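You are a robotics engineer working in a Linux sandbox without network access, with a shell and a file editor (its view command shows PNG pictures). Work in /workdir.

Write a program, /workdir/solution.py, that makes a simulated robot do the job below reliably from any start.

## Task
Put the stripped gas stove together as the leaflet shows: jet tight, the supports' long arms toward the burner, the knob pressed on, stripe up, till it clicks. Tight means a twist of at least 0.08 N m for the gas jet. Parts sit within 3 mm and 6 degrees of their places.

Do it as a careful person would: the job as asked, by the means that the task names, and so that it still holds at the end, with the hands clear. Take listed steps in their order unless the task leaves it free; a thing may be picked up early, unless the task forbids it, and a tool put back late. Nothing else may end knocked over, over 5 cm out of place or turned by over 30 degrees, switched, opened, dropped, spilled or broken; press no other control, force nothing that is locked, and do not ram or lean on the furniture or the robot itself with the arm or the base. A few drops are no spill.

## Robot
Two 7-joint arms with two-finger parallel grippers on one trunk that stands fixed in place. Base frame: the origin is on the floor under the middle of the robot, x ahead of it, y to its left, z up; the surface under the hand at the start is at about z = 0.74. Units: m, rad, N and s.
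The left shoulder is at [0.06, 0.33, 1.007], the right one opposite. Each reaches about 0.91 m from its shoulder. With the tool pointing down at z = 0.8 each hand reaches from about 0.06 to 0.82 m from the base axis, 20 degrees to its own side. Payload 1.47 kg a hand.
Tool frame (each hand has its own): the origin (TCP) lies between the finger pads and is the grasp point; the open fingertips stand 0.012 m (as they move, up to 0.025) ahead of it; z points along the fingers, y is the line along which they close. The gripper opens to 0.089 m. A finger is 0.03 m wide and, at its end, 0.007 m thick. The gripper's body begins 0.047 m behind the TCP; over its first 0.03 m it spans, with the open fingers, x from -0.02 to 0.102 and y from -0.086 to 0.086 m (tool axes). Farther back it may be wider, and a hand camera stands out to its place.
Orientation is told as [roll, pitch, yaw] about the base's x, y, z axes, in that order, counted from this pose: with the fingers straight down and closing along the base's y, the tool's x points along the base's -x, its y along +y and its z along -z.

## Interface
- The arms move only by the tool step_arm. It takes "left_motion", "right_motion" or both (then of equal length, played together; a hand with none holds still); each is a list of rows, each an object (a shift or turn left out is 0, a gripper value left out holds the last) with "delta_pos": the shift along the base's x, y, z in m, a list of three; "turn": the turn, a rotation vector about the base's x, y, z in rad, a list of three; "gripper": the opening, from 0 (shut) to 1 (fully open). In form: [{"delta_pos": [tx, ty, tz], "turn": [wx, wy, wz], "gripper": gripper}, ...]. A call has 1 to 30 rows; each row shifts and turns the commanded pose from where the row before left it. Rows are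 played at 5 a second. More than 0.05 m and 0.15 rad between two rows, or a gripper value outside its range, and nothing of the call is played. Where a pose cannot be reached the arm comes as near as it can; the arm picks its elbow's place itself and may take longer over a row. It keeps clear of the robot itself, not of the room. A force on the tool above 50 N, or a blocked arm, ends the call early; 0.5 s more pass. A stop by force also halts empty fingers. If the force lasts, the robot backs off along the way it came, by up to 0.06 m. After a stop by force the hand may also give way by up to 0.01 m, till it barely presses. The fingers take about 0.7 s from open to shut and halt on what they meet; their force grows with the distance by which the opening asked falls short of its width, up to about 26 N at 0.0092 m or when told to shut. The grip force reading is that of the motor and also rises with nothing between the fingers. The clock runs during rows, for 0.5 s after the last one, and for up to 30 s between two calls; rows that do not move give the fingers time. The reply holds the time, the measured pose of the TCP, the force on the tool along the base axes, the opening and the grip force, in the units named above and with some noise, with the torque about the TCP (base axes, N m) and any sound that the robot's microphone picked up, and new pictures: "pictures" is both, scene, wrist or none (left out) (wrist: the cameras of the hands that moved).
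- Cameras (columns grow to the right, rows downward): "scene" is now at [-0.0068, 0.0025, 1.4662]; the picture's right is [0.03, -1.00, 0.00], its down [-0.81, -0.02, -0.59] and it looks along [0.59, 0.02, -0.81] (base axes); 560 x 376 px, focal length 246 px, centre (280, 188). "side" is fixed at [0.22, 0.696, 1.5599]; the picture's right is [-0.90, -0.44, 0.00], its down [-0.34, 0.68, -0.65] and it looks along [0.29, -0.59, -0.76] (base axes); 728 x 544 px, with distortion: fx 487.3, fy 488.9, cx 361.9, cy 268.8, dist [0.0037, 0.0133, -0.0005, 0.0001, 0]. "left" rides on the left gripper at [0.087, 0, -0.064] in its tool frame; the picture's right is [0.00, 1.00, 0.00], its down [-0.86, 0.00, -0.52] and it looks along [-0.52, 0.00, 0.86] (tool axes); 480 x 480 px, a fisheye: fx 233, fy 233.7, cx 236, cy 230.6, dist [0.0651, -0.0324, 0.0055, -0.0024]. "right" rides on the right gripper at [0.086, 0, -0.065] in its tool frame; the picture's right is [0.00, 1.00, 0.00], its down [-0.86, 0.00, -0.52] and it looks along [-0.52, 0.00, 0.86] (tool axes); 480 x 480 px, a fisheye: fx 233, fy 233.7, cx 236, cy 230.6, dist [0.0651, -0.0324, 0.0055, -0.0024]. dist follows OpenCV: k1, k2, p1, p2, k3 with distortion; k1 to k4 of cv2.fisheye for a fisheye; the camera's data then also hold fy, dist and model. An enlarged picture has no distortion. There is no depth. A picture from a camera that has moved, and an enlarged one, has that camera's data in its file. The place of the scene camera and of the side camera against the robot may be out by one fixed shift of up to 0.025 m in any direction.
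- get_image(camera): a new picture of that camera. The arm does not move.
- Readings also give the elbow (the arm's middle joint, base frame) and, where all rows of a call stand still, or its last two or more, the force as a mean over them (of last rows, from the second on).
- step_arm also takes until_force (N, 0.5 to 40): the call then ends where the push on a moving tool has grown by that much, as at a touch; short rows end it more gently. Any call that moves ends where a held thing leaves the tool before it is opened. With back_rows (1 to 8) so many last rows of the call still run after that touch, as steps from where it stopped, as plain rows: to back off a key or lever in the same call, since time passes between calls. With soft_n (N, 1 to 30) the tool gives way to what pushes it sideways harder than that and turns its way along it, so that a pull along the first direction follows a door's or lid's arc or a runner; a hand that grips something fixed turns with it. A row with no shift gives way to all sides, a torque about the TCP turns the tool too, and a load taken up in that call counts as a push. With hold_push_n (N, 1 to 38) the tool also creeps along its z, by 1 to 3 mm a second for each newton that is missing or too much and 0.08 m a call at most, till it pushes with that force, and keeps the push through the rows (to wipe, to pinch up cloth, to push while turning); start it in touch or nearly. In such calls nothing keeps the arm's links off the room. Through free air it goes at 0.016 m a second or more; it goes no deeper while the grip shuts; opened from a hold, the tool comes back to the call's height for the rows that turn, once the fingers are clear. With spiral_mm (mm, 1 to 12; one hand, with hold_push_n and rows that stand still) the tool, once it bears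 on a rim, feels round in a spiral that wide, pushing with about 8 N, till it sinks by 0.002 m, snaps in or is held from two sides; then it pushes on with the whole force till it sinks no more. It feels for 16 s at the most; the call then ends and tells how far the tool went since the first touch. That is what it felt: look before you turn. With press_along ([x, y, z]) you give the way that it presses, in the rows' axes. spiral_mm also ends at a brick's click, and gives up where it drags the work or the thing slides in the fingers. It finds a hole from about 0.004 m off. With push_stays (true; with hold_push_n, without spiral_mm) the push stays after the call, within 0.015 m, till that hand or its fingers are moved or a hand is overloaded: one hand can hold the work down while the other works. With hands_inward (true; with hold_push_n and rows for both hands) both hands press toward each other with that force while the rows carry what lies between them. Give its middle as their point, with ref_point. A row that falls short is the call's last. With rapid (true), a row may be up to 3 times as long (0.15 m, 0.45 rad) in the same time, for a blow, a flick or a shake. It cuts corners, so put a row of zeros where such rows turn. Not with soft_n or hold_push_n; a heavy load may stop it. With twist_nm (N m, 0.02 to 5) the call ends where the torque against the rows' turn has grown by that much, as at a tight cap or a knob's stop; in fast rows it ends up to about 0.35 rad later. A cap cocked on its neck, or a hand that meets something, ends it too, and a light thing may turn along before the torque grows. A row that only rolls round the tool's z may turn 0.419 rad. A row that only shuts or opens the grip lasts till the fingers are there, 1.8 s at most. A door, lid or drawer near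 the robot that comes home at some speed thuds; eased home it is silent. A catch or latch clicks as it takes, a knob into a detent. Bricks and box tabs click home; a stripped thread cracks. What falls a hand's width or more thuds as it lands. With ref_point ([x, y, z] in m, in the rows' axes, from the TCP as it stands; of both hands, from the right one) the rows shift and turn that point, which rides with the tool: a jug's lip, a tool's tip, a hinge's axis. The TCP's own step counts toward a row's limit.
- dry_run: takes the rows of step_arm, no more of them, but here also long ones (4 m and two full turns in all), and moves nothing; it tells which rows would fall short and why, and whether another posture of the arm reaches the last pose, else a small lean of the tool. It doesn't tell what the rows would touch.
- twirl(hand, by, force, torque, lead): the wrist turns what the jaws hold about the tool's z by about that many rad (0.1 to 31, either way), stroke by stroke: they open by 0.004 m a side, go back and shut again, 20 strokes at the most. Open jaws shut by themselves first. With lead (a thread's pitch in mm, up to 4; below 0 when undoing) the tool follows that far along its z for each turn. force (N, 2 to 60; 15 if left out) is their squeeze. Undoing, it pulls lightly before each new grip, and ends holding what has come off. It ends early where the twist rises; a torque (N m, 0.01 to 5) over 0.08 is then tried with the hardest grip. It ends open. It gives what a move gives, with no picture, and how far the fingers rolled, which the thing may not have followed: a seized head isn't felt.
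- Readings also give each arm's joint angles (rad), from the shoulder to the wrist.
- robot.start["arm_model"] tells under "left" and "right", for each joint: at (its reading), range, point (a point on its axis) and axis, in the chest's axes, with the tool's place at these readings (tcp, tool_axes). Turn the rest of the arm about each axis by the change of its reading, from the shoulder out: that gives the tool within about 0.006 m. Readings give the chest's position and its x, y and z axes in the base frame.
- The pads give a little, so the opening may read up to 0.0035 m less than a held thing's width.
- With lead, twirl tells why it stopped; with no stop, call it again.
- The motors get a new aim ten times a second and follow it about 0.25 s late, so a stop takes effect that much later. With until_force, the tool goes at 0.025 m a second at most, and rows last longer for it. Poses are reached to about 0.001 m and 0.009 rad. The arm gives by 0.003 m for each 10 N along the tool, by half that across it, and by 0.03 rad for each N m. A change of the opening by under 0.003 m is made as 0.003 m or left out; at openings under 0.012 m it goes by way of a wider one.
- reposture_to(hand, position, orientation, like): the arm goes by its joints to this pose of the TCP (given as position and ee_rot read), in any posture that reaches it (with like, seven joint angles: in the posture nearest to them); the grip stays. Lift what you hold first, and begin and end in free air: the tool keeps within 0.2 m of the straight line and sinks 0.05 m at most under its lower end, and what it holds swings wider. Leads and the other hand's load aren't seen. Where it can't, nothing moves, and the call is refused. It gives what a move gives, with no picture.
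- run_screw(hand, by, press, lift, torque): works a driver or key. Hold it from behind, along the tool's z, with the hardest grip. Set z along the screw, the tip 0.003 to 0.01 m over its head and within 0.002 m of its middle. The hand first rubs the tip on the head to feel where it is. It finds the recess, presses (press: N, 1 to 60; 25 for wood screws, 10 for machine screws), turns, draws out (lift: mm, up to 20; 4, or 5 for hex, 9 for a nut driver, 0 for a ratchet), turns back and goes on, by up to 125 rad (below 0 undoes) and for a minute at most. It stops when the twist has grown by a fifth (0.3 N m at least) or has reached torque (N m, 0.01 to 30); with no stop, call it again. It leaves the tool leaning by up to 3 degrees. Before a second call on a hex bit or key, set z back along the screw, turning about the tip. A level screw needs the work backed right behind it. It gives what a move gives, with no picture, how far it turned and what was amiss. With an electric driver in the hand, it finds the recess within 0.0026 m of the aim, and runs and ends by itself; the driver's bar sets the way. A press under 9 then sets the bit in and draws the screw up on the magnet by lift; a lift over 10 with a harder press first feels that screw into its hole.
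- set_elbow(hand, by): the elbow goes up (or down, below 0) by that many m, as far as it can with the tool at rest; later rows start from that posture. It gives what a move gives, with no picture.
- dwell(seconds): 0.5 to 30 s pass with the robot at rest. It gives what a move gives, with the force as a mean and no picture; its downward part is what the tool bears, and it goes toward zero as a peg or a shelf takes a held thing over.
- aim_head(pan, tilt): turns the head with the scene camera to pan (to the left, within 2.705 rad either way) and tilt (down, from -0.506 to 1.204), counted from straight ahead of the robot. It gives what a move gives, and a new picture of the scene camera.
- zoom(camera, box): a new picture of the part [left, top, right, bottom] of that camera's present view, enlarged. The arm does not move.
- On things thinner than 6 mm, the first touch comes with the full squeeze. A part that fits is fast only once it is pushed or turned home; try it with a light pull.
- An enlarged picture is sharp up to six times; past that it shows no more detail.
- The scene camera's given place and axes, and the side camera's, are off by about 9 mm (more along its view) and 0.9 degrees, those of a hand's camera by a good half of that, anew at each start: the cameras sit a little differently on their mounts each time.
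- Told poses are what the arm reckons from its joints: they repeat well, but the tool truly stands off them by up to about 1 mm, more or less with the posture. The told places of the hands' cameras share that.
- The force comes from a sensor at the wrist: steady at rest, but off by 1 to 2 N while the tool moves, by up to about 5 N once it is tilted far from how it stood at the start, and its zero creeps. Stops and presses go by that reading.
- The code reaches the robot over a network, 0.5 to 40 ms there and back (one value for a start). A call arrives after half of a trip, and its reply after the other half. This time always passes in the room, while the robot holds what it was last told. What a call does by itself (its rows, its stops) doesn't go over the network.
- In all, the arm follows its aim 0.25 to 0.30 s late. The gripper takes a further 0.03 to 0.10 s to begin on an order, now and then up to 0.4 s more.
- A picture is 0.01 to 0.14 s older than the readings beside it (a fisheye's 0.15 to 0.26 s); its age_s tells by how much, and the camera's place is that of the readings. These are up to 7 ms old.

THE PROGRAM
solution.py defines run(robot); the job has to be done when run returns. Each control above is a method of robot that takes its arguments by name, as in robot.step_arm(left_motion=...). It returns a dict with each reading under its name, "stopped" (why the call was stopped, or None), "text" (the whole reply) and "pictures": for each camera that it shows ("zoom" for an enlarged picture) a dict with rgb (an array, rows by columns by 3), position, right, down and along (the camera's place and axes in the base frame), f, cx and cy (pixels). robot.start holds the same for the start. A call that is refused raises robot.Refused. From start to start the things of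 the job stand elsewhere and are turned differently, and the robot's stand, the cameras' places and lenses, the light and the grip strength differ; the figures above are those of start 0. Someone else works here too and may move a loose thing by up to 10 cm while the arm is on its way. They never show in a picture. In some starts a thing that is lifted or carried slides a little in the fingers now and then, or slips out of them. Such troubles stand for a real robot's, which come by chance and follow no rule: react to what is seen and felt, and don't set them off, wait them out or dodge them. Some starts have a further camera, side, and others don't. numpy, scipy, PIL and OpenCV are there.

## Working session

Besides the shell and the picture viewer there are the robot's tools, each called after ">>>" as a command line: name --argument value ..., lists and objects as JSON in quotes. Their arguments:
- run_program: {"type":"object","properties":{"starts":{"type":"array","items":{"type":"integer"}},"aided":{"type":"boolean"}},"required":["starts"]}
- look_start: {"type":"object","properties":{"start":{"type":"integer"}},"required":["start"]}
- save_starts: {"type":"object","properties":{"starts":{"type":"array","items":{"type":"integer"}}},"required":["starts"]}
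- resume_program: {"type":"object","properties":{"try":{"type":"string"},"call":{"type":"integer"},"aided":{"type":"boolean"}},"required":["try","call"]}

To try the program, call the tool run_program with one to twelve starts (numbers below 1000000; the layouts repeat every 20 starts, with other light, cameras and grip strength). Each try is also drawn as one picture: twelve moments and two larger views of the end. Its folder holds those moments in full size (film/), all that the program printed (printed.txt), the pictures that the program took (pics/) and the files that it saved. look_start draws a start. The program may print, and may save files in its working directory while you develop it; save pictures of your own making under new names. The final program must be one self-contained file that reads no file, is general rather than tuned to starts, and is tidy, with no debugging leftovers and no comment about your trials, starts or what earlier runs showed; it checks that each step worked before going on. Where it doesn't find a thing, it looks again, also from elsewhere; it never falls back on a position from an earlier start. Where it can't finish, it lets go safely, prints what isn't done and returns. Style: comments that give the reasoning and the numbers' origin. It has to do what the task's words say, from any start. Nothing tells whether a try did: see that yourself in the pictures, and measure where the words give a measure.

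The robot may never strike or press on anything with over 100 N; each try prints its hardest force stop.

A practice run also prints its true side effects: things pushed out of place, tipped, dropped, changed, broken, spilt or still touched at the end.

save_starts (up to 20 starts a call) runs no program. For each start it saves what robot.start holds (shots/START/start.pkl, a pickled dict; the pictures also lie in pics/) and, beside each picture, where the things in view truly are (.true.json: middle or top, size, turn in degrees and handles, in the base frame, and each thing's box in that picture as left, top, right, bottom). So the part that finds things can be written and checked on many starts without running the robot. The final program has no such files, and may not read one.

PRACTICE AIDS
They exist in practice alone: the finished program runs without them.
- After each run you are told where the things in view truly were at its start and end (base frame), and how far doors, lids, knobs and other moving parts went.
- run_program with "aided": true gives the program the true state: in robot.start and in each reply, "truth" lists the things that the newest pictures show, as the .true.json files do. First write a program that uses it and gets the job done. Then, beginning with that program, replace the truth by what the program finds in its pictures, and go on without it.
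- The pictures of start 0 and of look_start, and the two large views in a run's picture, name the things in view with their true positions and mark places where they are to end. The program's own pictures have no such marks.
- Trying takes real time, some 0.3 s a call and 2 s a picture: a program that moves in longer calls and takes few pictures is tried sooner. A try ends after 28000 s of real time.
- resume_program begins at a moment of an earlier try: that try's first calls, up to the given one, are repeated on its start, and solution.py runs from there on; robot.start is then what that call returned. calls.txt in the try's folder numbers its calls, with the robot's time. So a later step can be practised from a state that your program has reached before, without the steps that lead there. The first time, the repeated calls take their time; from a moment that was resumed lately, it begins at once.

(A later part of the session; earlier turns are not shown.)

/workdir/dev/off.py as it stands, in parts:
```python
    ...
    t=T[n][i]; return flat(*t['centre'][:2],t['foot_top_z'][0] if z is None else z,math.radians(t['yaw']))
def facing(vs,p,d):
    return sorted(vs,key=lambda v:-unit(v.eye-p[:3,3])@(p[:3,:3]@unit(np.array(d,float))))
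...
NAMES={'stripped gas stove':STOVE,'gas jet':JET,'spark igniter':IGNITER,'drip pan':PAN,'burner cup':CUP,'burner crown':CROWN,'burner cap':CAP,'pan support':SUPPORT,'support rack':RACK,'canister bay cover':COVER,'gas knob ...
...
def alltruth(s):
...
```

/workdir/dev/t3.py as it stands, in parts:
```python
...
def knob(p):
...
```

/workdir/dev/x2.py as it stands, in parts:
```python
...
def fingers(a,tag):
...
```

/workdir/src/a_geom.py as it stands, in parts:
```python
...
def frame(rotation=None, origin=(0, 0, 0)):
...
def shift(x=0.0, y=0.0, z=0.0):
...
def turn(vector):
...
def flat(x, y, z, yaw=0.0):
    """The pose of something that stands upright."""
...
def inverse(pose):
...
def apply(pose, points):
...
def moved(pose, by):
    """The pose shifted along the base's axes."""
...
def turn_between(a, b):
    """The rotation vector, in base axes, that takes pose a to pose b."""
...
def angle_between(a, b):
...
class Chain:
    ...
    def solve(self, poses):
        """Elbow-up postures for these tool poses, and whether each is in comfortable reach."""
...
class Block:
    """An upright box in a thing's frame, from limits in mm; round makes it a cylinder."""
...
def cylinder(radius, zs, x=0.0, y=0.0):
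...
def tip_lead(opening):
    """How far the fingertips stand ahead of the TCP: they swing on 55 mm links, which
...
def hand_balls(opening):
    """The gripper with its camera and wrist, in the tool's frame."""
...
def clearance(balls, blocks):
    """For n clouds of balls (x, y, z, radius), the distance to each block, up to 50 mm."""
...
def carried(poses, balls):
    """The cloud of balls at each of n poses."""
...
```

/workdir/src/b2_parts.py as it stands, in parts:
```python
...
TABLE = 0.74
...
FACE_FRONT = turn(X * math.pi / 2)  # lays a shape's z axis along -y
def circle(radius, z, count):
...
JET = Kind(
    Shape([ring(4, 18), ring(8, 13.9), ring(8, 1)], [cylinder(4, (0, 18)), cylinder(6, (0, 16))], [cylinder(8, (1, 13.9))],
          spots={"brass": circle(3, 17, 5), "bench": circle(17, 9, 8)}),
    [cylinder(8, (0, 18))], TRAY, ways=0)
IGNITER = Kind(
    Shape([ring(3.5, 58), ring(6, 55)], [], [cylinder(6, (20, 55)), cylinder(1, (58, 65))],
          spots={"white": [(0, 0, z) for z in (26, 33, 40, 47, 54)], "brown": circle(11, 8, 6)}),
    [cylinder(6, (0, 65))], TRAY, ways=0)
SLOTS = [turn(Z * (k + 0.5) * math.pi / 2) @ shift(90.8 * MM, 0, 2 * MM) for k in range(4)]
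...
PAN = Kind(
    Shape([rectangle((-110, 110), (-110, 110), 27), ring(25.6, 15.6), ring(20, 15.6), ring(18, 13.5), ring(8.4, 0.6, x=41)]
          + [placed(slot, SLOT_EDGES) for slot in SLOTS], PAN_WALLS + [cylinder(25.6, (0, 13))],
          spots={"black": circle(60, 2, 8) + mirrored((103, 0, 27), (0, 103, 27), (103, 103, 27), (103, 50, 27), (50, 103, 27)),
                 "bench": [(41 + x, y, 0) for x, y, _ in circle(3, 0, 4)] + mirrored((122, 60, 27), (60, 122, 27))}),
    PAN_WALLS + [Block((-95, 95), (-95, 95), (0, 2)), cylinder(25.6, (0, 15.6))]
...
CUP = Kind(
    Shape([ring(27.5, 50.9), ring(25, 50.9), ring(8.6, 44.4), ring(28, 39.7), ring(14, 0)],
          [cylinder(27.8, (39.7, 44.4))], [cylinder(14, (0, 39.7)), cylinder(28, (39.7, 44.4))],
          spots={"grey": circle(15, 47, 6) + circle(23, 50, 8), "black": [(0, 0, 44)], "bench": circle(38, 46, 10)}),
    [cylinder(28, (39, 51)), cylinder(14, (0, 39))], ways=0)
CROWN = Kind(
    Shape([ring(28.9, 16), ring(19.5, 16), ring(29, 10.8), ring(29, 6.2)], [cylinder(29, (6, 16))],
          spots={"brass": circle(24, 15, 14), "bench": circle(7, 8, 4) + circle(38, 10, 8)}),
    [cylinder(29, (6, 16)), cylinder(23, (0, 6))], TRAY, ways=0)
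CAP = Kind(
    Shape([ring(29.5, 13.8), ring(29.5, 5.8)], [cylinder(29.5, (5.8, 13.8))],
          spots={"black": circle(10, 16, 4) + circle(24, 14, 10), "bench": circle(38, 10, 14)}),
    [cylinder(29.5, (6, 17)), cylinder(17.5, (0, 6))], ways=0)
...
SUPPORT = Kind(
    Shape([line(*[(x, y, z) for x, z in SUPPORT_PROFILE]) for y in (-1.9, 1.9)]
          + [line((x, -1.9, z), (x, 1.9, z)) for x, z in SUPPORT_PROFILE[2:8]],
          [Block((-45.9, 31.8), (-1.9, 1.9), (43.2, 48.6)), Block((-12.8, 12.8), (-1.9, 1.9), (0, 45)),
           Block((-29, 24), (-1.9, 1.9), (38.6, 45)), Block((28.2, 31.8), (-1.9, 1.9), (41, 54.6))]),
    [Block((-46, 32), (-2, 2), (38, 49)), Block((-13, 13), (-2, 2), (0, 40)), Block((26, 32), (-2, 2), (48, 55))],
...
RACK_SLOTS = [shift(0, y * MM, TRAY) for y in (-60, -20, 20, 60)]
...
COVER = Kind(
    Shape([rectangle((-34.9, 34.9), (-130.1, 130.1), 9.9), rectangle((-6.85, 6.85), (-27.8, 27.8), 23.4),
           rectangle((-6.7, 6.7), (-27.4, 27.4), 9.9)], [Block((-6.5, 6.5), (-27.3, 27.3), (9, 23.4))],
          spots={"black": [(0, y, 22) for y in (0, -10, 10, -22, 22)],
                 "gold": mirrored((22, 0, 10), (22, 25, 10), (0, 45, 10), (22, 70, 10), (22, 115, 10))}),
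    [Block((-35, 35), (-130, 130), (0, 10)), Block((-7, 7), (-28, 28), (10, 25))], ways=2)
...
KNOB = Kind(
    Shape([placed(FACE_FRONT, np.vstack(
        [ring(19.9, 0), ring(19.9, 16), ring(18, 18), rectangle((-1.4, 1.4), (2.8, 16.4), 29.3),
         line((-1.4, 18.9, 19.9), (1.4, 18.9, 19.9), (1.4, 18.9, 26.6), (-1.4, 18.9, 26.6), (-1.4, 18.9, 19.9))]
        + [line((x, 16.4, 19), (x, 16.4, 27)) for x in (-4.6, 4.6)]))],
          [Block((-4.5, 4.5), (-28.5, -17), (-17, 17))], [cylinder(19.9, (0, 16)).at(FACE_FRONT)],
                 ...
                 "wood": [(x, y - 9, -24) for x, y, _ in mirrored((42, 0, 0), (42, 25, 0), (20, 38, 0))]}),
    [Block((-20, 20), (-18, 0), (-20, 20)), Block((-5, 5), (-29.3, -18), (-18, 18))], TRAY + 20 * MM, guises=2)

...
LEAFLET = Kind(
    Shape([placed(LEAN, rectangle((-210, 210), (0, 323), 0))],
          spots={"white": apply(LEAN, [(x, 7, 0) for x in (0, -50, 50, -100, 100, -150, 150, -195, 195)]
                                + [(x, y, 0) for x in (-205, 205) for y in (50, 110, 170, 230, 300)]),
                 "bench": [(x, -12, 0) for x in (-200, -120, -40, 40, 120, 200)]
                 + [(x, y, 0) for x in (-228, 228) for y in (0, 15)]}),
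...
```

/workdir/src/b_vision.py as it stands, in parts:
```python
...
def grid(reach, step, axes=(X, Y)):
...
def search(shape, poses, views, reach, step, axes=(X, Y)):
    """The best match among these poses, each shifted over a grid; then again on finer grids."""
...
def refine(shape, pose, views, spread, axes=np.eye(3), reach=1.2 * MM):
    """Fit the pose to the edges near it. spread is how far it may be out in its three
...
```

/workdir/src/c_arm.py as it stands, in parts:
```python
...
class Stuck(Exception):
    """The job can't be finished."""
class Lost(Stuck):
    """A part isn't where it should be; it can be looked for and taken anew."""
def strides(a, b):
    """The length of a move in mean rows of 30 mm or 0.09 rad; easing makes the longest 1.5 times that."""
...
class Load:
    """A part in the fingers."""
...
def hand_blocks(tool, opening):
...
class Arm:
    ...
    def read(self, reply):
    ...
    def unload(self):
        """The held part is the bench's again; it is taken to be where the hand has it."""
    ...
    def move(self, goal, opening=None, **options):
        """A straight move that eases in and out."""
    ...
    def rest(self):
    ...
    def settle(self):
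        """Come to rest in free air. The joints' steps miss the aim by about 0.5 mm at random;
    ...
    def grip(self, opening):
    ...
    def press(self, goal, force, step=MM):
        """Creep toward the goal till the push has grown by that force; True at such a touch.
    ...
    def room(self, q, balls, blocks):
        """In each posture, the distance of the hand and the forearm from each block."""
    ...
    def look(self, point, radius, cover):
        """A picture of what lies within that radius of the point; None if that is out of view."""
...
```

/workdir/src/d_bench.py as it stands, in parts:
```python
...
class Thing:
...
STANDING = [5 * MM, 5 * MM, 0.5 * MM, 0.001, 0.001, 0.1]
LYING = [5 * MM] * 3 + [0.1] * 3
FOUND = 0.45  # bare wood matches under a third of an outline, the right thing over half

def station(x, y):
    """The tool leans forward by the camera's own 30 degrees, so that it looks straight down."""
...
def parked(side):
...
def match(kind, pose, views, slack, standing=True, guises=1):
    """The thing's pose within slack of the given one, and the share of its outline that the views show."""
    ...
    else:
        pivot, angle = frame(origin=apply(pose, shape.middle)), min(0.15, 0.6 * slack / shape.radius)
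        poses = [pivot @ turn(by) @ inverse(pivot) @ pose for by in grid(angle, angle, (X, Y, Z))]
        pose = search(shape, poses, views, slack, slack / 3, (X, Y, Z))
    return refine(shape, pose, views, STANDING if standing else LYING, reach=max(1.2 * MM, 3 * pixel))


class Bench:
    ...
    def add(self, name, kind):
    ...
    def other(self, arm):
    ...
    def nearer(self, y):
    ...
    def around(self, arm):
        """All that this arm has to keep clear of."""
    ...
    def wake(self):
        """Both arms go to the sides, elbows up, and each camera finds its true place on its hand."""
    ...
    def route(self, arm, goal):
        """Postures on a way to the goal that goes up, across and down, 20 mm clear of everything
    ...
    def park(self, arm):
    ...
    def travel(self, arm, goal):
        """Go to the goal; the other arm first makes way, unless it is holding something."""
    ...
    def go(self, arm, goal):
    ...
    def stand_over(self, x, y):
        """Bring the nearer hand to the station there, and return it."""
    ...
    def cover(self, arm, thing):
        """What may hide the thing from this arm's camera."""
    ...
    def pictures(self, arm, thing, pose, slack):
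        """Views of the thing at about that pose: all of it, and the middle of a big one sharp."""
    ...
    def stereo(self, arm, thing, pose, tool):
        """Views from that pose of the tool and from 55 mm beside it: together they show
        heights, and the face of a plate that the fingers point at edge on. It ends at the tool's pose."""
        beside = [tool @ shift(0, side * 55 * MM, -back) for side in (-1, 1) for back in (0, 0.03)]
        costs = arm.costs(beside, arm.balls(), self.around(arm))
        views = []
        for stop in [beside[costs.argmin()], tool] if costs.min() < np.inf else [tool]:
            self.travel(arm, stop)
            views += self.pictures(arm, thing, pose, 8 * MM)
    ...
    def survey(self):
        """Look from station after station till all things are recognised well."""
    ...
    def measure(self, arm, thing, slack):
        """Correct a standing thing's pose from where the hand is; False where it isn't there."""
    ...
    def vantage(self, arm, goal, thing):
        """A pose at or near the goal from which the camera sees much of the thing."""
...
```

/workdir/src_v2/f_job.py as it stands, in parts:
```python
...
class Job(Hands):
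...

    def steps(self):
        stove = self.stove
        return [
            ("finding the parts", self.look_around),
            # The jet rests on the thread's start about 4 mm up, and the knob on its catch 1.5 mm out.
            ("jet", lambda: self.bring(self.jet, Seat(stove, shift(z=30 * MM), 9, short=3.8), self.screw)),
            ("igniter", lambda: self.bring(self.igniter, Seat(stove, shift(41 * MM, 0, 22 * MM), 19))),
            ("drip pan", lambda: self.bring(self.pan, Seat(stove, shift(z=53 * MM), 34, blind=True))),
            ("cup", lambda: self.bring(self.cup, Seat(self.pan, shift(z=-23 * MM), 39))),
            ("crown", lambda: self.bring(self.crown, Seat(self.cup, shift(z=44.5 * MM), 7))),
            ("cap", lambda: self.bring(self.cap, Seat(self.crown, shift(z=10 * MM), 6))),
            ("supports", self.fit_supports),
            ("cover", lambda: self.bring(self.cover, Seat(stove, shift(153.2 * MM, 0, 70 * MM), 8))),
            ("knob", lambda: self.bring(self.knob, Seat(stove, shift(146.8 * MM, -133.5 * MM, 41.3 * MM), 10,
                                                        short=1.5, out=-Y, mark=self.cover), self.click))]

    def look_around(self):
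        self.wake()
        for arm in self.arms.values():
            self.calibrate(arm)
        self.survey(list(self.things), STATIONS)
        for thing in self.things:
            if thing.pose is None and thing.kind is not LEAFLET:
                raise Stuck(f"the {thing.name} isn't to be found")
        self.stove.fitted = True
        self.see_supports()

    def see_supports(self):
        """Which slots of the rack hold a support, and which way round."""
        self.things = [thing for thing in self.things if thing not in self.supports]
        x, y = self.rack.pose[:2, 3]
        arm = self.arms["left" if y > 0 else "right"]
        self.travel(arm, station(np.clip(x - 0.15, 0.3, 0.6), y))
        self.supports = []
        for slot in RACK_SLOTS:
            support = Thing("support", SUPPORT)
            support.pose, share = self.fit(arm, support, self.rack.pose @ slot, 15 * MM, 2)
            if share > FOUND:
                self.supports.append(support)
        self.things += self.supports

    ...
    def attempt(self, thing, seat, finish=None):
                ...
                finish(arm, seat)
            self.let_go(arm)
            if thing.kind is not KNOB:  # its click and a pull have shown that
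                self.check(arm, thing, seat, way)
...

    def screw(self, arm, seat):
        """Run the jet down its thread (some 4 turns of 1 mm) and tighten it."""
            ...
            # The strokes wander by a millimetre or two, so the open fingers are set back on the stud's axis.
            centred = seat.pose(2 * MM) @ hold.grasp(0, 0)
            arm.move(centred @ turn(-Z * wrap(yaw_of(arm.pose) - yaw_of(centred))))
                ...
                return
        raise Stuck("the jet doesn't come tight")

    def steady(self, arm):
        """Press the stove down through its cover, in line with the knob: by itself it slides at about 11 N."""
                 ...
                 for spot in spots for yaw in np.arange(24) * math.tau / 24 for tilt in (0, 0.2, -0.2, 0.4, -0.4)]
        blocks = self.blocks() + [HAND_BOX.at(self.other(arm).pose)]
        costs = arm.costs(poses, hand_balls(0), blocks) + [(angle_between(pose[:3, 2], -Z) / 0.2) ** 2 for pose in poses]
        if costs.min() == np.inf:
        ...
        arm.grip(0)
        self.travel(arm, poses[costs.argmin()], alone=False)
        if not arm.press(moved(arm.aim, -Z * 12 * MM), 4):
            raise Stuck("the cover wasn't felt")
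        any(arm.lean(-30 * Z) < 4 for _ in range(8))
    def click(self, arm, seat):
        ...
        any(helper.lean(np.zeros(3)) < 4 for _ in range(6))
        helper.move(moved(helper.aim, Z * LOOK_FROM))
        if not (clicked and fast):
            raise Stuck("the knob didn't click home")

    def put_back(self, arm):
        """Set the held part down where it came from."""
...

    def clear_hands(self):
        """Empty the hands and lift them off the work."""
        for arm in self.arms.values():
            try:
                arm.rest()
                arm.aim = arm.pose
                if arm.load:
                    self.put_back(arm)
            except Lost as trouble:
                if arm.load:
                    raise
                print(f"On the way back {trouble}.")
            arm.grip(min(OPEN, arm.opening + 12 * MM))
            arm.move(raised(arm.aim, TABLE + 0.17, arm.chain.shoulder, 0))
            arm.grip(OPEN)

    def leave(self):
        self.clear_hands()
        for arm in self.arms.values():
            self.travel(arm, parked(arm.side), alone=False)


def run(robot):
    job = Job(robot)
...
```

```bash
cd /workdir; cat > src/e_hands.py <<'E'


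# ---------------------------------------------------------------------------
# Ways to hold the parts.
# ---------------------------------------------------------------------------

class Hold:
    """A way to take an upright part from above. In mm, in the part's frame: its width between
    the fingers, the point between their tips, the play on each side of it as they come down,
    and the floor under them. Yaws and the greatest lean are in degrees."""

    def __init__(self, width, tips, play=6, floor=-99, yaws=range(0, 360, 15), lean=30, cost=0, axes=np.eye(4)):
        self.width, self.opening = width * MM, min(OPEN, (width + 2 * play) * MM)
        self.tips, self.floor, self.cost, self.axes = np.array(tips) * MM, floor * MM, cost, axes
        self.yaws = np.radians(yaws)
        self.tilts = np.radians([t for t in (0, 10, -10, 20, -20, 30, -30) if abs(t) <= lean])

    def grasp(self, yaw, tilt):
        """The tool's pose in the part's frame. A tilt lowers one corner of the 31 mm wide fingers."""
        lift = max(0, self.floor + 15.5 * MM * abs(math.sin(tilt)) - self.tips[2])
        return self.axes @ flat(*self.tips + Z * lift, yaw) @ turn(Y * tilt) @ DOWN @ shift(z=-tip_lead(self.width))


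class Pinch(Hold):
    """A way to pick up a part that has fallen over: from whichever side is now uppermost."""

    def grasps(self, pose, floor):
        """With the part at that pose: costs and grasps that reach up to 12 mm past the point, as the floor allows."""
        for yaw, tilt, aside in itertools.product(self.yaws, np.arange(24) * math.tau / 24, (0, -1, 1)):
            grasp = self.grasp(yaw, tilt) @ shift(x=12 * MM * aside)
            x, y, z, height = (pose @ grasp @ shift(z=tip_lead(self.width)))[2]
            if z < -0.75:
                lowest = height - 15.5 * MM * abs(x) - (self.opening / 2 + 7.7 * MM) * abs(y)
                depth = min(12 * MM, (lowest - floor - 0.3 * MM) / -z)
                if depth > 0.7 * MM:
                    yield self.cost + 8 * MM / depth + 2 * abs(aside) + 8 * (1 + z), grasp @ shift(z=depth)


# The hand can only lean about the line along which it closes, so long parts have a second
# hold, end to end, for when the arm has to lean the other way to reach them. The second
# holds of jet and knob leave room for the other hand's fingers.
HOLDS = {
    JET: [Hold(16, (0, 0, 3), lean=0), Hold(16, (0, 0, 9), lean=0, cost=9)],  # upright, to be screwed on
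    IGNITER: [Hold(12, (0, 0, 30), play=7)],
    PAN: [Hold(51.2, (0, 0, 4), floor=4, lean=20)],  # by its collar
    CUP: [Hold(56, (0, 0, 38))],
    CROWN: [Hold(58, (0, 0, 6.5), floor=2)],
    CAP: [Hold(59, (0, 0, 6.5), floor=2)],
    SUPPORT: [Hold(3.8, (0, 0, 28), play=7, floor=20, yaws=(0, 180)),
              Hold(77.7, (-7, 0, 38), play=3.5, yaws=(90, 270), cost=6)],
    COVER: [Hold(13.7, (0, 0, 12.5), play=7, floor=12, yaws=(90, 270)),  # by its handle
            Hold(55.6, (0, 0, 12.5), floor=12, yaws=(0, 180), cost=3)],
    KNOB: [Hold(9.2, (0, -35, -9), yaws=(90, 270), lean=0),  # by its bar, 1.5 mm clear of its body
           Hold(39.8, (0, -21, -6), yaws=(90, 270), lean=0, cost=20)],
}
PINCHES = {
    JET: [Pinch(16, (0, 0, 3))],
    IGNITER: [Pinch(12, (0, 0, 10))],
    CUP: [Pinch(28, (0, 0, 15))],
    CROWN: [Pinch(58, (0, 0, 11))],
    CAP: [Pinch(59, (0, 0, 10))],
    SUPPORT: [Pinch(25.6, (0, 0, 8), yaws=(90, 270)), Pinch(77.7, (-7, 0, 46), play=4, yaws=(90, 270), cost=2)]
    + [Pinch(3.8, tips, yaws=(0, 180)) for tips in ((0, 0, 6), (-39, 0, 46), (27, 0, 46))],
    KNOB: [Pinch(39.8, (0, 0, 8), axes=FACE_FRONT), Pinch(9.2, (0, -23, -6), yaws=(90, 270))],
}

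# A plan holds a part with a grasp, and turns it by way about its own axis at the seat.
Plan = collections.namedtuple("Plan", "cost arm hold grasp way")


def backed(tool, by=70 * MM):
    """The tool drawn back along its fingers; from 70 mm the camera has the part in the middle of its view."""
    return tool @ shift(z=-by)


class Seat:
    """A part's place: its pose in the frame of a host, and a mark that shows where the host is.
    Along its way out, in mm: it first meets anything at entry and stops by itself at short.
    A part that has slid down in the fingers seems to stop early; up to sure it may be let go."""

    def __init__(self, host, local, entry, sure=15, short=0, out=Z, mark=None):
        self.host, self.local, self.out, self.mark = host, local, out, mark or host
        self.entry, self.sure, self.short = entry * MM, sure * MM, short * MM

    def pose(self, out=0.0):
        return self.host.pose @ self.local @ frame(origin=self.out * out)

    def hover(self):
        return self.pose(self.entry + 22 * MM)

    def inward(self):
        return -self.pose()[:3, :3] @ self.out

    def missing(self, pose):
        """How far a part at that pose still has to go in."""
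        return (self.pose(self.short)[:3, 3] - pose[:3, 3]) @ self.inward()


class Planner(Bench):
    def puts(self, arm, thing, seat):
        """The plans with which this arm reaches the seat."""
        plans, blocks = [], self.blocks(thing)
        for hold in HOLDS[thing.kind]:
            balls, count = hand_balls(hold.opening), len(hold.yaws)
            step = count // (thing.kind.ways or count)
            for tilt in hold.tilts:
                grasps = [hold.grasp(yaw, tilt) for yaw in hold.yaws]
                tools = [stop @ grasp for stop in (seat.pose(), seat.hover()) for grasp in grasps]
                costs = arm.costs(tools + [backed(tool) for tool in tools[:count]], balls, blocks).reshape(3, -1).sum(0)
                for i, grasp in enumerate(grasps):
                    # A part that is the same when turned round may go in whichever way is handiest.
                    k = i % step + step * costs[i % step::step].argmin()
                    way = turn(Z * (hold.yaws[k] - hold.yaws[i]))
                    plans.append(Plan(hold.cost + (tilt / 0.2) ** 2 + costs[k], arm, hold, grasp, way))
        return [plan for plan in plans if plan.cost < np.inf]

    def pinches(self, arm, thing):
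        """The pinches with which the closing fingers meet no other bit of the part first."""
        plans, floor = [], apply(thing.pose, thing.kind.balls[:, :3])[:, 2].min()
        for pinch in PINCHES.get(thing.kind, []):
            balls = hand_balls(pinch.width + 4 * MM)
            for cost, grasp in pinch.grasps(thing.pose, floor):
                if clearance(carried([grasp], balls), thing.kind.blocks).min() > MM:
                    plans.append(Plan(cost, arm, pinch, grasp, None))
        return plans

    def takes(self, plans, thing, pose):
        """Those of the plans that can take the part at that pose, the handiest first."""
        priced = []
        for (arm, hold), group in itertools.groupby(plans, key=lambda plan: (plan.arm, plan.hold)):
            group = list(group)
            tools = [pose @ plan.grasp for plan in group]
            stops = tools + [backed(tool) for tool in tools] + [moved(tool, Z * 0.05) for tool in tools]
            costs = arm.costs(stops, hand_balls(hold.opening), self.blocks(thing)).reshape(3, -1).sum(0)
            for plan, tool, cost in zip(group, tools, costs):
                failures = sum(strides(tool, failed) < 4 and gap(tool, failed)[0] < 0.02 for failed in thing.failed)
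                priced.append(plan._replace(cost=plan.cost + cost + 15 * failures))
        return sorted((plan for plan in priced if plan.cost < np.inf), key=lambda plan: plan.cost)

    def plan(self, thing, pose, seat):
        """The handiest way for one hand to bring the thing from that pose to the seat."""
        plans = self.takes([plan for arm in self.arms.values() for plan in self.puts(arm, thing, seat)], thing, pose)
        return plans[0] if plans else Plan(np.inf, None, None, None, None)

    def way_to(self, seat, things, spare_seats):
        """The thing that is handiest to bring to the seat, and the seats it goes through: where
        no one hold reaches both ends, it is set down in a spare seat and taken anew."""
        options = [(self.plan(thing, thing.pose, seat).cost, thing, [seat]) for thing in things]
        for spare in spare_seats if min(option[0] for option in options) > 8 else ():
            onward = 8 + self.plan(things[0], spare.pose(), seat).cost
            options += [(onward + self.plan(thing, thing.pose, spare).cost, thing, [spare, seat]) for thing in things]
        return min(options, key=lambda option: option[0])[1:]

    def relay(self, thing, seat):
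        """For a part that has fallen over: a plan to pick it up, a pose at which to hold it
        out, and a plan for the other hand to take it there the right way up. None if there is none."""
        pairs = []
        for giver in self.arms.values():
            seconds = self.puts(self.other(giver), thing, seat)
            clouds = [carried([plan.grasp, backed(plan.grasp, 0.03)], hand_balls(plan.hold.opening)).reshape(-1, 4)
                      for plan in seconds]
            found = 0
            for first in self.takes(self.pinches(giver, thing), thing, thing.pose)[:60] if seconds else ():
                blocks = hand_blocks(first.grasp, first.hold.opening) + hand_blocks(first.grasp, first.hold.width)
                rooms = [clearance(cloud[None], blocks).min() for cloud in clouds]
                costs = [plan.cost + 30 * MM / room if room > 1.5 * MM else np.inf for plan, room in zip(seconds, rooms)]
                if min(costs) < np.inf:
                    pairs.append((first.cost + min(costs), first, seconds[np.argmin(costs)]))
                    found += 1
                    if found == 6:
                        break
        best = (np.inf, None)
        for cost, first, second in sorted(pairs, key=lambda pair: pair[0]):
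            if cost + 12 < best[0]:
                more, meeting = self.meeting(thing, first, second)
                best = min(best, (cost + more, (first, meeting, second)), key=lambda entry: entry[0])
        return best[1]

    def meeting(self, thing, first, second):
        """The cost and the pose of the best place to pass the part: low, near to where it
        lies, with each hand coming from its own side."""
        left, right = sorted((first, second), key=lambda plan: plan.arm.side)
        across = facing(right.grasp[:3, 2] - left.grasp[:3, 2], thing.kind.shape.middle)
        poses = []
        for yaw, roll, spin in itertools.product((0, -0.6, 0.6), (0, -0.5, 0.5), np.arange(12) * math.tau / 12):
            attitude = turn(Z * yaw) @ turn(X * (roll - math.pi / 2)) @ turn(Z * spin) @ inverse(across)
            if all(z < 0.2 and x > -0.3 for x, _, z, _ in ((attitude @ plan.grasp)[:, 2] for plan in (left, right))):
                poses += [shift(x, y, TABLE + z) @ attitude
                          for x in (0.38, 0.52) for y in (-0.25, -0.12, 0, 0.15, 0.3) for z in (0.07, 0.12, 0.19)]
        poses = np.array(poses).reshape(-1, 4, 4)
        costs = 30 * (poses[:, 2, 3] - TABLE) + 10 * np.linalg.norm(poses[:, :2, 3] - thing.pose[:2, 3], axis=1)
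        for plan, back in itertools.product((first, second), (0, 70 * MM)):
            balls = np.vstack([hand_balls(plan.hold.opening), carried([inverse(plan.grasp)], thing.kind.balls)[0]])
            open_ = costs < np.inf
            if open_.any():
                costs[open_] += plan.arm.costs(poses[open_] @ backed(plan.grasp, back), balls, self.blocks(thing))
        return (costs.min(), poses[costs.argmin()]) if len(poses) else (np.inf, None)


# ---------------------------------------------------------------------------
# Taking a part and setting it in its place.
# ---------------------------------------------------------------------------

# Where to try a part that stops early, in mm. The second try lands on the rim for certain
# and so tells how low the part hangs; the later steps are under the width of the chamfers.
FEEL_AROUND = np.array([(0, 0), (0, 7), (0, 0)] + [point[:2] for point in circle(1.3, 0, 4) + circle(2.6, 0, 8)])


class Hands(Planner):
    def sight(self, arm, seat, tool):
        """Measure where the seat is, from about that pose of the tool."""
        self.travel(arm, self.vantage(arm, tool, seat.mark))
        if not self.measure(arm, seat.mark, 8 * MM):
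            raise Lost(f"the {seat.mark.name} has moved")

    def take(self, thing, plan):
        """Take the part from where it stands or lies, or from the other hand."""
        arm, hold, grasp, giver = plan.arm, plan.hold, plan.grasp, self.other(plan.arm)
        thing.failed.append(thing.pose @ grasp)
        arm.grip(hold.opening)
        views = self.stereo(arm, thing, thing.pose, backed(thing.pose @ grasp))
        pose, share = match(thing.kind, thing.pose, views, 12 * MM if giver.load else 8 * MM, thing.standing)
        if share < FOUND:
            raise Lost(f"the {thing.name} has moved")
        thing.pose = pose
        arm.move(backed(pose @ grasp, 40 * MM))
        if arm.press(pose @ grasp, 6, 4 * MM) and gap(arm.pose, pose @ grasp)[0] > 2.5 * MM:
            raise Lost(f"the fingers met something on their way to the {thing.name}")
        arm.settle()
        if thing.standing:
            thing.home = pose
            if refine(thing.kind.shape, pose, self.pictures(arm, thing, pose, 4 * MM), STANDING)[1] < 0.8 * FOUND:
                raise Lost(f"the {thing.name} has moved")
        arm.grip(0)
        arm.rest()
        if not -4 * MM < arm.opening - hold.width < 2 * MM:  # the pads give by up to 3.5 mm
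            raise Lost(f"the fingers didn't close on the {thing.name}")
        # The fingers have centred it and, unless it is round there, squared it up.
        pose = inverse(arm.pose) @ pose
        pose[1, 3] = inverse(grasp)[1, 3]
        if len(hold.yaws) == 2:
            pose = turn(turn_between(pose, inverse(grasp)) * [1, 0, 1]) @ pose
        arm.load = Load(thing, hold, pose, arm.opening)
        if giver.load:
            self.let_go(giver)
        elif arm.press(moved(arm.aim, Z * 30 * MM), 15, 4 * MM):  # the heaviest part weighs under 5 N
            self.let_go(arm)
            raise Lost(f"the {thing.name} is caught")
        thing.pose, thing.fitted, thing.failed = None, False, []

    def pass_over(self, thing, first, meeting, second):
        self.take(thing, first)
        self.travel(first.arm, meeting @ first.grasp)
        thing.pose, thing.standing = first.arm.pose @ first.arm.load.pose, False
        self.take(thing, second)

    def see_load(self, arm):
        """Correct how low the held part hangs, from a picture of it."""
        shape, pose = arm.load.thing.kind.shape, arm.pose @ arm.load.pose
        views = [arm.look(apply(pose, shape.middle), shape.radius + 12 * MM, arm.cover(arm.pose))]
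        slid = search(shape, [pose], views, 14 * MM, 1.5 * MM, [Z])
        slid, share = refine(shape, slid, views, [0.2 * MM, 0.2 * MM, 3 * MM, 0.01, 0.01, 0.002])
        if share > FOUND and gap(slid, pose)[0] > MM:
            arm.load.pose = inverse(arm.pose) @ slid

    def put(self, arm, seat, way):
        """Bring the held part into its seat. Where it stops early, feel for the way in."""
        self.travel(arm, seat.hover() @ way @ inverse(arm.load.pose))
        across = np.array([X, np.cross(seat.out, X)]) * MM
        arm.load.out, highest = -seat.inward(), 0.0
        for offset in FEEL_AROUND:
            if not seat.out[2]:  # on a level way in, a part that has slid down would miss
                self.see_load(arm)
            tool = frame(origin=offset @ across) @ way @ inverse(arm.load.pose)
            arm.move(seat.hover() @ tool)
            arm.settle()
            for force in (4, 7):  # the firmer push lets a chamfer lead it in
                if not arm.press(seat.pose(-5 * MM) @ tool, force):
                    raise Lost(f"the {arm.load.thing.name} met no seat")
                missing = seat.missing(arm.pose @ arm.load.pose)
                if missing < 2.2 * MM:
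                    return
            if missing < max(seat.sure, highest - 0.6 * (seat.entry - seat.short)):
                return
            highest = max(highest, missing)
            arm.move(seat.hover() @ tool)
        raise Lost(f"the {arm.load.thing.name} doesn't go in")

    def let_go(self, arm):
        opening = arm.load.hold.opening
        arm.unload()
        arm.grip(opening)
        arm.move(backed(arm.aim))
        arm.settle()

    def set_down(self, arm):
        """Put the held part back where it stood, or else on a free spot; leave it where it is if it is fast."""
        load, balls = arm.load, arm.balls()
        if not arm.press(moved(arm.aim, load.out * 30 * MM), 8, 2 * MM):
            hang = arm.pose[2, 3] - apply(arm.pose, balls[:, :3])[:, 2].min()
            spots = [frame(arm.aim[:3, :3], (x, y, TABLE + hang)) for x in np.arange(0.38, 0.7, 0.05) for y in np.arange(-0.35, 0.5, 0.05)]
            costs = [20 + 10 * gap(spot, arm.aim)[0] for spot in spots]
            if load.thing.home is not None:
                spots, costs = spots + [load.thing.home @ inverse(load.pose)], costs + [0]
            spots = [moved(spot, Z * 30 * MM) for spot in spots]
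            self.travel(arm, spots[(costs + arm.costs(spots, balls, self.around(arm))).argmin()])
            arm.press(moved(arm.aim, -Z * 40 * MM), 4)
        self.let_go(arm)

    def check(self, arm, thing, seat, way):
        """See that the part sits at its place, within the 3 mm and 6 degrees allowed less what the camera may err."""
        def sits():
            place = seat.pose() @ way
            angle = angle_between(pose[:3, 2], Z) if thing.kind.ways == 0 else gap(pose, place)[1]
            return share > FOUND and gap(pose @ middle, place @ middle)[0] < 2.2 * MM and angle < 0.08

        middle = frame(origin=thing.kind.shape.middle)
        views = self.stereo(arm, thing, thing.pose, arm.aim)
        level, _ = match(thing.kind, seat.pose() @ way, views, 4 * MM)
        pose, share = refine(thing.kind.shape, level, views, [5 * MM, 5 * MM, 2 * MM, 0.03, 0.03, 0.1])
        if not sits():
            self.sight(arm, seat, arm.aim)  # the stove may have been nudged along with it
        if not sits():
            raise Lost(f"the {thing.name} doesn't sit in its place")
        thing.pose, thing.fitted, thing.standing = level, True, True
E
python3 - <<'E'
def sub(f,a,b):
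    s=open(f).read(); assert a in s,(f,a); open(f,'w').write(s.replace(a,b,1))
f='/workdir/src/d_bench.py'
sub(f,'''        views = []
        for stop in [beside[costs.argmin()], tool] if costs.min() < np.inf else [tool]:
''','''        stops, views = [beside[costs.argmin()], tool] if costs.min() < np.inf else [tool], []
        for stop in stops[::-1] if tool is arm.aim else stops:
''')
sub(f,"edge on. It ends at the tool's pose.","edge on.")
sub(f,'''        pose = search(shape, poses, views, slack, slack / 3, (X, Y, Z))
''','''        if kind.ways == 0:  # a round thing keeps its turn about its own axis, on which its grasps depend
            poses = [pivot @ turn(pose[:3, :3] @ by) @ inverse(pivot) @ pose for by in grid(angle, angle)]
        pose = search(shape, poses, views, slack, slack / 3, (X, Y, Z))
''')
s=open(f).read()
a=s.index("        poses = [pivot @ turn(by)"); b=s.index("        pose = search(shape, poses, views, slack, slack / 3")
s=s[:a]+'''        axes = pose[:3, :3].T[:3 if kind.ways else 2]  # a round thing keeps its turn about its own axis
        poses = [pivot @ turn(by) @ inverse(pivot) @ pose for by in grid(angle, angle, axes)]
'''+s[b:]
s+='''
    def examine(self, thing, x, y):
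        """The likeliest pose of a thing that lies anyhow near that spot, and how likely it is."""
        spot, views = np.array([x, y, TABLE + 0.03]), []
        for back, aside in ((0.16, 0.13), (0.16, -0.13), (0.02, 0)):
            arm = self.nearer(y)
            self.travel(arm, station(min(x, 0.72) - back, y + aside))
            views.insert(0, arm.look(spot, SPOT + thing.kind.shape.radius, self.cover(arm, thing)))
        return recognise(thing, views, self.blocks(thing))

    def find(self, thing):
        """Look for a part that has fallen or been moved, in growing circles round its last place."""
        last = np.array([0.5, 0.1, 0]) if thing.pose is None else thing.middle()
        for x, y, _ in last + sorted(grid(0.6, 1.5 * SPOT), key=np.linalg.norm):
            if 0.2 < x < 0.95 and abs(y) < 0.7:
                score, pose = self.examine(thing, x, y)
                if score > FOUND:
                    thing.pose, thing.standing, thing.fitted = pose, False, False
                    return
        thing.pose = None
        raise Stuck(f"the {thing.name} isn't to be found")
'''
s=s.replace("FOUND = 0.45","SPOT = 85 * MM  # how far from a spot a fallen part is still recognised\nFOUND = 0.45")
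open(f,'w').write(s)
p='/workdir/src/b2_parts.py'
sub(p,"[Block((-20, 20), (-18, 0), (-20, 20)), Block((-5, 5)","[cylinder(20, (0, 18)).at(FACE_FRONT), Block((-5, 5)")
j='/workdir/src/f_job.py'
s=open(j).read()
a=s.index("    def steps(self):"); b=s.index("    def screw(self")
s=s[:a]+'''    def steps(self):
        stove = self.stove
        return [
            ("finding the parts", self.look_around),
            # The jet rests on the thread's start about 4 mm up, and the knob on its catch 1.5 mm out.
            ("jet", lambda: self.bring(self.jet, Seat(stove, shift(z=30 * MM), 9, sure=0, short=3.8), self.screw)),
            ("igniter", lambda: self.bring(self.igniter, Seat(stove, shift(41 * MM, 0, 22 * MM), 19))),
            ("drip pan", lambda: self.bring(self.pan, Seat(stove, shift(z=53 * MM), 34))),
            ("cup", lambda: self.bring(self.cup, Seat(self.pan, shift(z=-23 * MM), 39))),
            ("crown", lambda: self.bring(self.crown, Seat(self.cup, shift(z=44.5 * MM), 7))),
            ("cap", lambda: self.bring(self.cap, Seat(self.crown, shift(z=10 * MM), 6))),
            ("supports", self.fit_supports),
            ("cover", lambda: self.bring(self.cover, Seat(stove, shift(153.2 * MM, 0, 70 * MM), 8))),
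            ("knob", lambda: self.bring(self.knob, Seat(stove, shift(146.8 * MM, -133.5 * MM, 41.3 * MM), 10, sure=0,
                                                        short=1.5, out=-Y, mark=self.cover), self.click))]

    def look_around(self):
        self.wake()
        self.survey()
        for thing in (self.stove, self.rack):
            if thing.pose is None:
                raise Stuck(f"the {thing.name} isn't to be found")
        self.stove.fitted = True
        arm = self.stand_over(self.rack.pose[0, 3] - 0.15, self.rack.pose[1, 3])
        for slot in RACK_SLOTS:  # which way round each support stands in it
            support, pose = Thing("support", SUPPORT), self.rack.pose @ slot
            pose, share = match(SUPPORT, pose, self.pictures(arm, support, pose, 15 * MM), 15 * MM, guises=2)
            support.pose = pose if share > FOUND else None
            self.supports.append(support)
        self.things += self.supports
        for thing in self.things:
            if thing.pose is None and thing.kind is not LEAFLET:
                self.find(thing)

    def see_stove(self):
        """Look whether the stove still stands where it did, and else where it has been pushed."""
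        top = self.pan if self.pan.fitted else self.stove
        arm = self.stand_over(top.pose[0, 3] - 0.1, top.pose[1, 3])
        if not (self.measure(arm, top, 8 * MM) or self.measure(arm, top, 0.11)):
            raise Stuck("the stove isn't to be found")

    def attempt(self, thing, seat, finish=None):
        """Bring the part to its seat and see that it sits there; else look where it is now."""
        try:
            plan = self.plan(thing, thing.pose, seat)
            relay = None if plan.arm else self.relay(thing, seat)
            if not (plan.arm or relay):
                raise Stuck(f"no hand can bring the {thing.name} to its place")
            _, arm, _, grasp, way = plan if plan.arm else relay[-1]
            # With the hand turned as it will be at the seat, the camera's small errors there
            # and at the part cancel; and the part needn't be carried about for a look.
            self.sight(arm, seat, seat.hover() @ way @ grasp)
            if plan.arm:
                self.take(thing, plan)
            else:
                self.pass_over(thing, *relay)
            self.put(arm, seat, way)
            if finish:
                finish(arm, seat)  # this tries the part by touch
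            self.let_go(arm)
            if not finish:
                self.check(arm, thing, seat, way)
            thing.fitted = True
            return True
        except Lost as trouble:
            print(f"Looking again: {trouble}.")
            self.clear_hands()
            self.see_stove()
            self.find(thing)
            return False

    def bring(self, thing, seat, finish=None):
        if not any(self.attempt(thing, seat, finish) for _ in range(8)):
            raise Stuck(f"the {thing.name} got lost again and again")

    def fit_supports(self):
        """The slot farthest from the rack comes first, while the nearer ones are free as stepping
        stones. A support that has fallen comes before those that it may lie against."""
        seats = sorted((Seat(self.pan, slot, 13, sure=9) for slot in SLOTS),
                       key=lambda seat: gap(seat.pose(), self.rack.pose)[0])
        for _ in range(16):
            fallen = [support for support in self.supports if not support.standing]
            support, stops = self.way_to(seats[-1], fallen or self.supports, seats[:-1])
            if all(self.attempt(support, stop) for stop in stops):
                self.supports.remove(support)
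                seats.pop()
            if not seats:
                return
        raise Stuck(f"{len(seats)} of them are missing")

'''+s[b:]
a=s.index("    def put_back(self"); b=s.index("def run(robot)")
s=s[:a]+'''    def clear_hands(self):
        """Draw the hands back from the work, an empty one first, and set down what they hold."""
        for arm in sorted(self.arms.values(), key=lambda arm: arm.load is not None):
            try:
                arm.rest()
                arm.aim = arm.pose
                if arm.load:
                    self.set_down(arm)
            except Lost as trouble:
                if arm.load:
                    raise
                print(f"On the way back {trouble}.")
            if arm.room(arm.joints[None], arm.balls(), self.around(arm)).min() < 30 * MM:
                arm.grip(min(OPEN, arm.opening + 12 * MM))
                arm.move(backed(arm.aim))

    def leave(self):
        self.clear_hands()
        for arm in self.arms.values():
            self.park(arm)


'''+s[b:]
s=s.replace("blocks = self.blocks() + [HAND_BOX.at(self.other(arm).pose)]\n        costs = arm.costs(poses, hand_balls(0), blocks)","costs = arm.costs(poses, hand_balls(0), self.around(arm))").replace("self.travel(arm, poses[costs.argmin()], alone=False)","self.travel(arm, poses[costs.argmin()])").replace("helper.move(moved(helper.aim, Z * LOOK_FROM))","helper.move(backed(helper.aim))")
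s=s.replace('raise Stuck("the jet doesn\'t come tight")','self.let_go(arm)\n        raise Lost("the jet doesn\'t come tight")').replace('raise Stuck("the knob didn','raise Lost("the knob didn').replace('raise Stuck("the cover wasn','raise Lost("the cover wasn')
s=s.replace("centred = seat.pose(2 * MM) @ hold.grasp(0, 0)","centred = seat.pose(2 * MM) @ HOLDS[JET][0].grasp(0, 0)")
open(j,'w').write(s)
E
cat > dev/t20.py <<'E'
"offline: plans on all layouts, and steadying"
import sys
exec(open('/workdir/dev/off.py').read())
for f in('c_arm','d_bench','e_hands','f_job'): exec(open('/workdir/src/%s.py'%f).read())
class Fake: pass
LEAF={0:(.75,.13,-94),1:(.65,.24,-93),2:(.71,.13,-96),3:(.74,.25,-92),5:(.74,.18,-90),6:(.75,.27,-91),7:(.68,.24,-94),8:(.69,.17,-90),9:(.81,.25,-84),4:(.88,.18,-90)}
def setq(a,tool):
    a.pose=a.aim=tool; a.joints=a.chain.solve([tool])[0][0]
def world(s):
    r=Fake(); r.start=pickle.load(open(f'/workdir/shots/{s}/start.pkl','rb')); B=Job(r)
    for a in B.arms.values(): setq(a,parked(a.side))
    for n,p in alltruth(s):
        if n=='leaflet': continue
        if n=='pan support': t=B.add('support',SUPPORT); B.supports.append(t)
        else: t=[t for t in B.things if t.kind is NAMES[n]][0]
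        t.pose=p
    if s in LEAF: x,y,a=LEAF[s]; B.things[1].pose=flat(x,y,TABLE,math.radians(a))
    st=B.stove
    B.seats={'jet':Seat(st,shift(z=.030),9),'igniter':Seat(st,shift(.041,0,.022),19),'pan':Seat(st,shift(z=.053),34),'cup':Seat(st,shift(z=.030),39),'crown':Seat(st,shift(z=.0745),7),'cap':Seat(st,shift(z=.0845),6),
      'cover':Seat(st,shift(.1532,0,.070),8),'knob':Seat(st,shift(.1468,-.1335,.0413),10,out=-Y)}
    return B
def pname(p): return '--' if p.arm is None else '%s%s%d/%d'%(p.arm.side[0],'*'*(p.hold.cost>0),round(math.degrees(angle_between(p.grasp[:3,2],-Z))),p.cost)
if __name__=='__main__':
  for s in map(int,sys.argv[1:]):
    B=world(s); out=[]; t0=time.time()
    def do(t,seat):
        p=B.plan(t,t.pose,seat); t.pose=seat.pose(); out.append(pname(p)); return p
    for n in('jet','igniter','pan','cup','crown','cap'): do(getattr(B,n),B.seats[n])
    sup=list(B.supports); seats=sorted([Seat(B.pan,sl,13) for sl in SLOTS],key=lambda z:gap(z.pose(),B.rack.pose)[0]); out.append('|')
    while seats:
        z=seats.pop(); t,way=B.way_to(z,sup,seats); sup.remove(t)
        for k,w in enumerate(way): do(t,w); out[-1]=('>' if k else '')+out[-1]
    out.append('|'); do(B.cover,B.seats['cover']); p=do(B.knob,B.seats['knob'])
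    setq(p.arm,B.knob.pose@p.grasp); p.arm.opening=p.hold.width; h=B.other(p.arm)
    h.grip=lambda o:None; h.press=lambda *a:True; h.lean=lambda *a:0
    B.travel=lambda a,g:out.append('steady %s %d'%(apply(inverse(B.stove.pose),g[:3,3]).round(3)*1e3,math.degrees(angle_between(g[:3,2],-Z)))) or B.route(a,g)
    try: B.steady(h)
    except Stuck as e: out.append(str(e))
    print(s,' '.join(out),'%.0fs'%(time.time()-t0),flush=True)
E
export OMP_NUM_THREADS=1; (python3 dev/t20.py 0 1 2 3 4 5 6 7 8 9 > /tmp/a.txt 2>&1 &  python3 dev/t20.py 10 11 12 13 14 15 16 17 18 19 > /tmp/b.txt 2>&1; wait); cat /tmp/a.txt /tmp/b.txt
```

```text
Traceback (most recent call last):
  File "/workdir/dev/t20.py", line 37, in <module>
    try: B.steady(h)
         ~~~~~~~~^^^
  File "<string>", line 130, in steady
  File "<string>", line 88, in around
  File "<string>", line 144, in blocks
TypeError: facing() missing 1 required positional argument: 'd'
Traceback (most recent call last):
  File "/workdir/dev/t20.py", line 37, in <module>
    try: B.steady(h)
         ~~~~~~~~^^^
  File "<string>", line 130, in steady
  File "<string>", line 88, in around
  File "<string>", line 144, in blocks
TypeError: facing() missing 1 required positional argument: 'd'
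```

```bash
cd /workdir; sed -i 's/^def facing(vs/def facingv(vs/' dev/off.py; export OMP_NUM_THREADS=1; (python3 dev/t20.py 0 1 2 3 4 5 6 7 8 9 > /tmp/a.txt 2>&1 &  python3 dev/t20.py 10 11 12 13 14 15 16 17 18 19 > /tmp/b.txt 2>&1; wait); cat /tmp/a.txt /tmp/b.txt | sed 's/  */ /g'
```

```text
0 l0/0 l0/0 l0/0 r0/0 l0/0 r0/0 | l10/1 r0/0 r0/0 r0/0 | r0/0 l0/0 steady [153. 70. 108.] 0 11s
Traceback (most recent call last):
 File "/workdir/dev/t20.py", line 29, in <module>
 sup=list(B.supports); seats=sorted([Seat(B.pan,sl,13) for sl in SLOTS],key=lambda z:gap(z.pose(),B.rack.pose)[0]); out.append('|')
 ~~~~~~^^^^^^^^^^^^^^^^^^^^^^^^^^^^^^^^^^^^^^^^^^^^^^^^^^^^^^^^^^^^^^^^^^^^^^^^^^^^^^^
 File "/workdir/dev/t20.py", line 29, in <lambda>
 sup=list(B.supports); seats=sorted([Seat(B.pan,sl,13) for sl in SLOTS],key=lambda z:gap(z.pose(),B.rack.pose)[0]); out.append('|')
 ~~~^^^^^^^^^^^^^^^^^^^^^^
 File "<string>", line 72, in gap
TypeError: 'NoneType' object is not subscriptable
10 l0/0 l0/0 l0/0 r20/4 l0/0 r10/2 | l10/1 r0/1 r10/3 r0/0 | r0/0 r0/0 steady [148. 69. 111.] 11 10s
11 l0/0 l0/0 l0/0 r10/1 l0/0 l0/0 | l10/1 l0/0 l0/0 l10/0 | l0/0 r0/0 steady [153. 100. 108.] 0 10s
12 l0/0 l0/0 l0/0 l0/0 l0/0 r0/1 | r10/2 r20/5 r0/0 r0/1 | r0/0 l0/0 steady [153. 70. 108.] 0 10s
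13 l0/0 l0/0 l0/0 r20/3 l0/0 l0/0 | l0/0 l10/1 l0/0 r0/0 | r0/0 r0/0 steady [148. 103. 111.] 11 9s
14 l0/0 l0/0 l0/0 r10/1 l0/0 r10/2 | r10/2 r20/4 r0/0 r10/2 | r0/0 r0/0 steady [153. 100. 108.] 0 10s
15 l0/0 l0/0 l0/0 r0/0 l0/0 l0/0 | r0/1 l10/1 r0/0 r0/0 | l*0/3 l0/0 steady [153. 70. 108.] 0 10s
16 l0/0 l0/0 l0/0 l0/0 l0/0 l0/0 | l10/4 r0/0 >l0/0 r0/0 r*10/10 | r*10/4 r0/0 steady [148. 99. 111.] 11 12s
Traceback (most recent call last):
 File "/workdir/dev/t20.py", line 29, in <module>
 sup=list(B.supports); seats=sorted([Seat(B.pan,sl,13) for sl in SLOTS],key=lambda z:gap(z.pose(),B.rack.pose)[0]); out.append('|')
 ~~~~~~^^^^^^^^^^^^^^^^^^^^^^^^^^^^^^^^^^^^^^^^^^^^^^^^^^^^^^^^^^^^^^^^^^^^^^^^^^^^^^^
 File "/workdir/dev/t20.py", line 29, in <lambda>
 sup=list(B.supports); seats=sorted([Seat(B.pan,sl,13) for sl in SLOTS],key=lambda z:gap(z.pose(),B.rack.pose)[0]); out.append('|')
 ~~~^^^^^^^^^^^^^^^^^^^^^^
 File "<string>", line 72, in gap
TypeError: 'NoneType' object is not subscriptable
```

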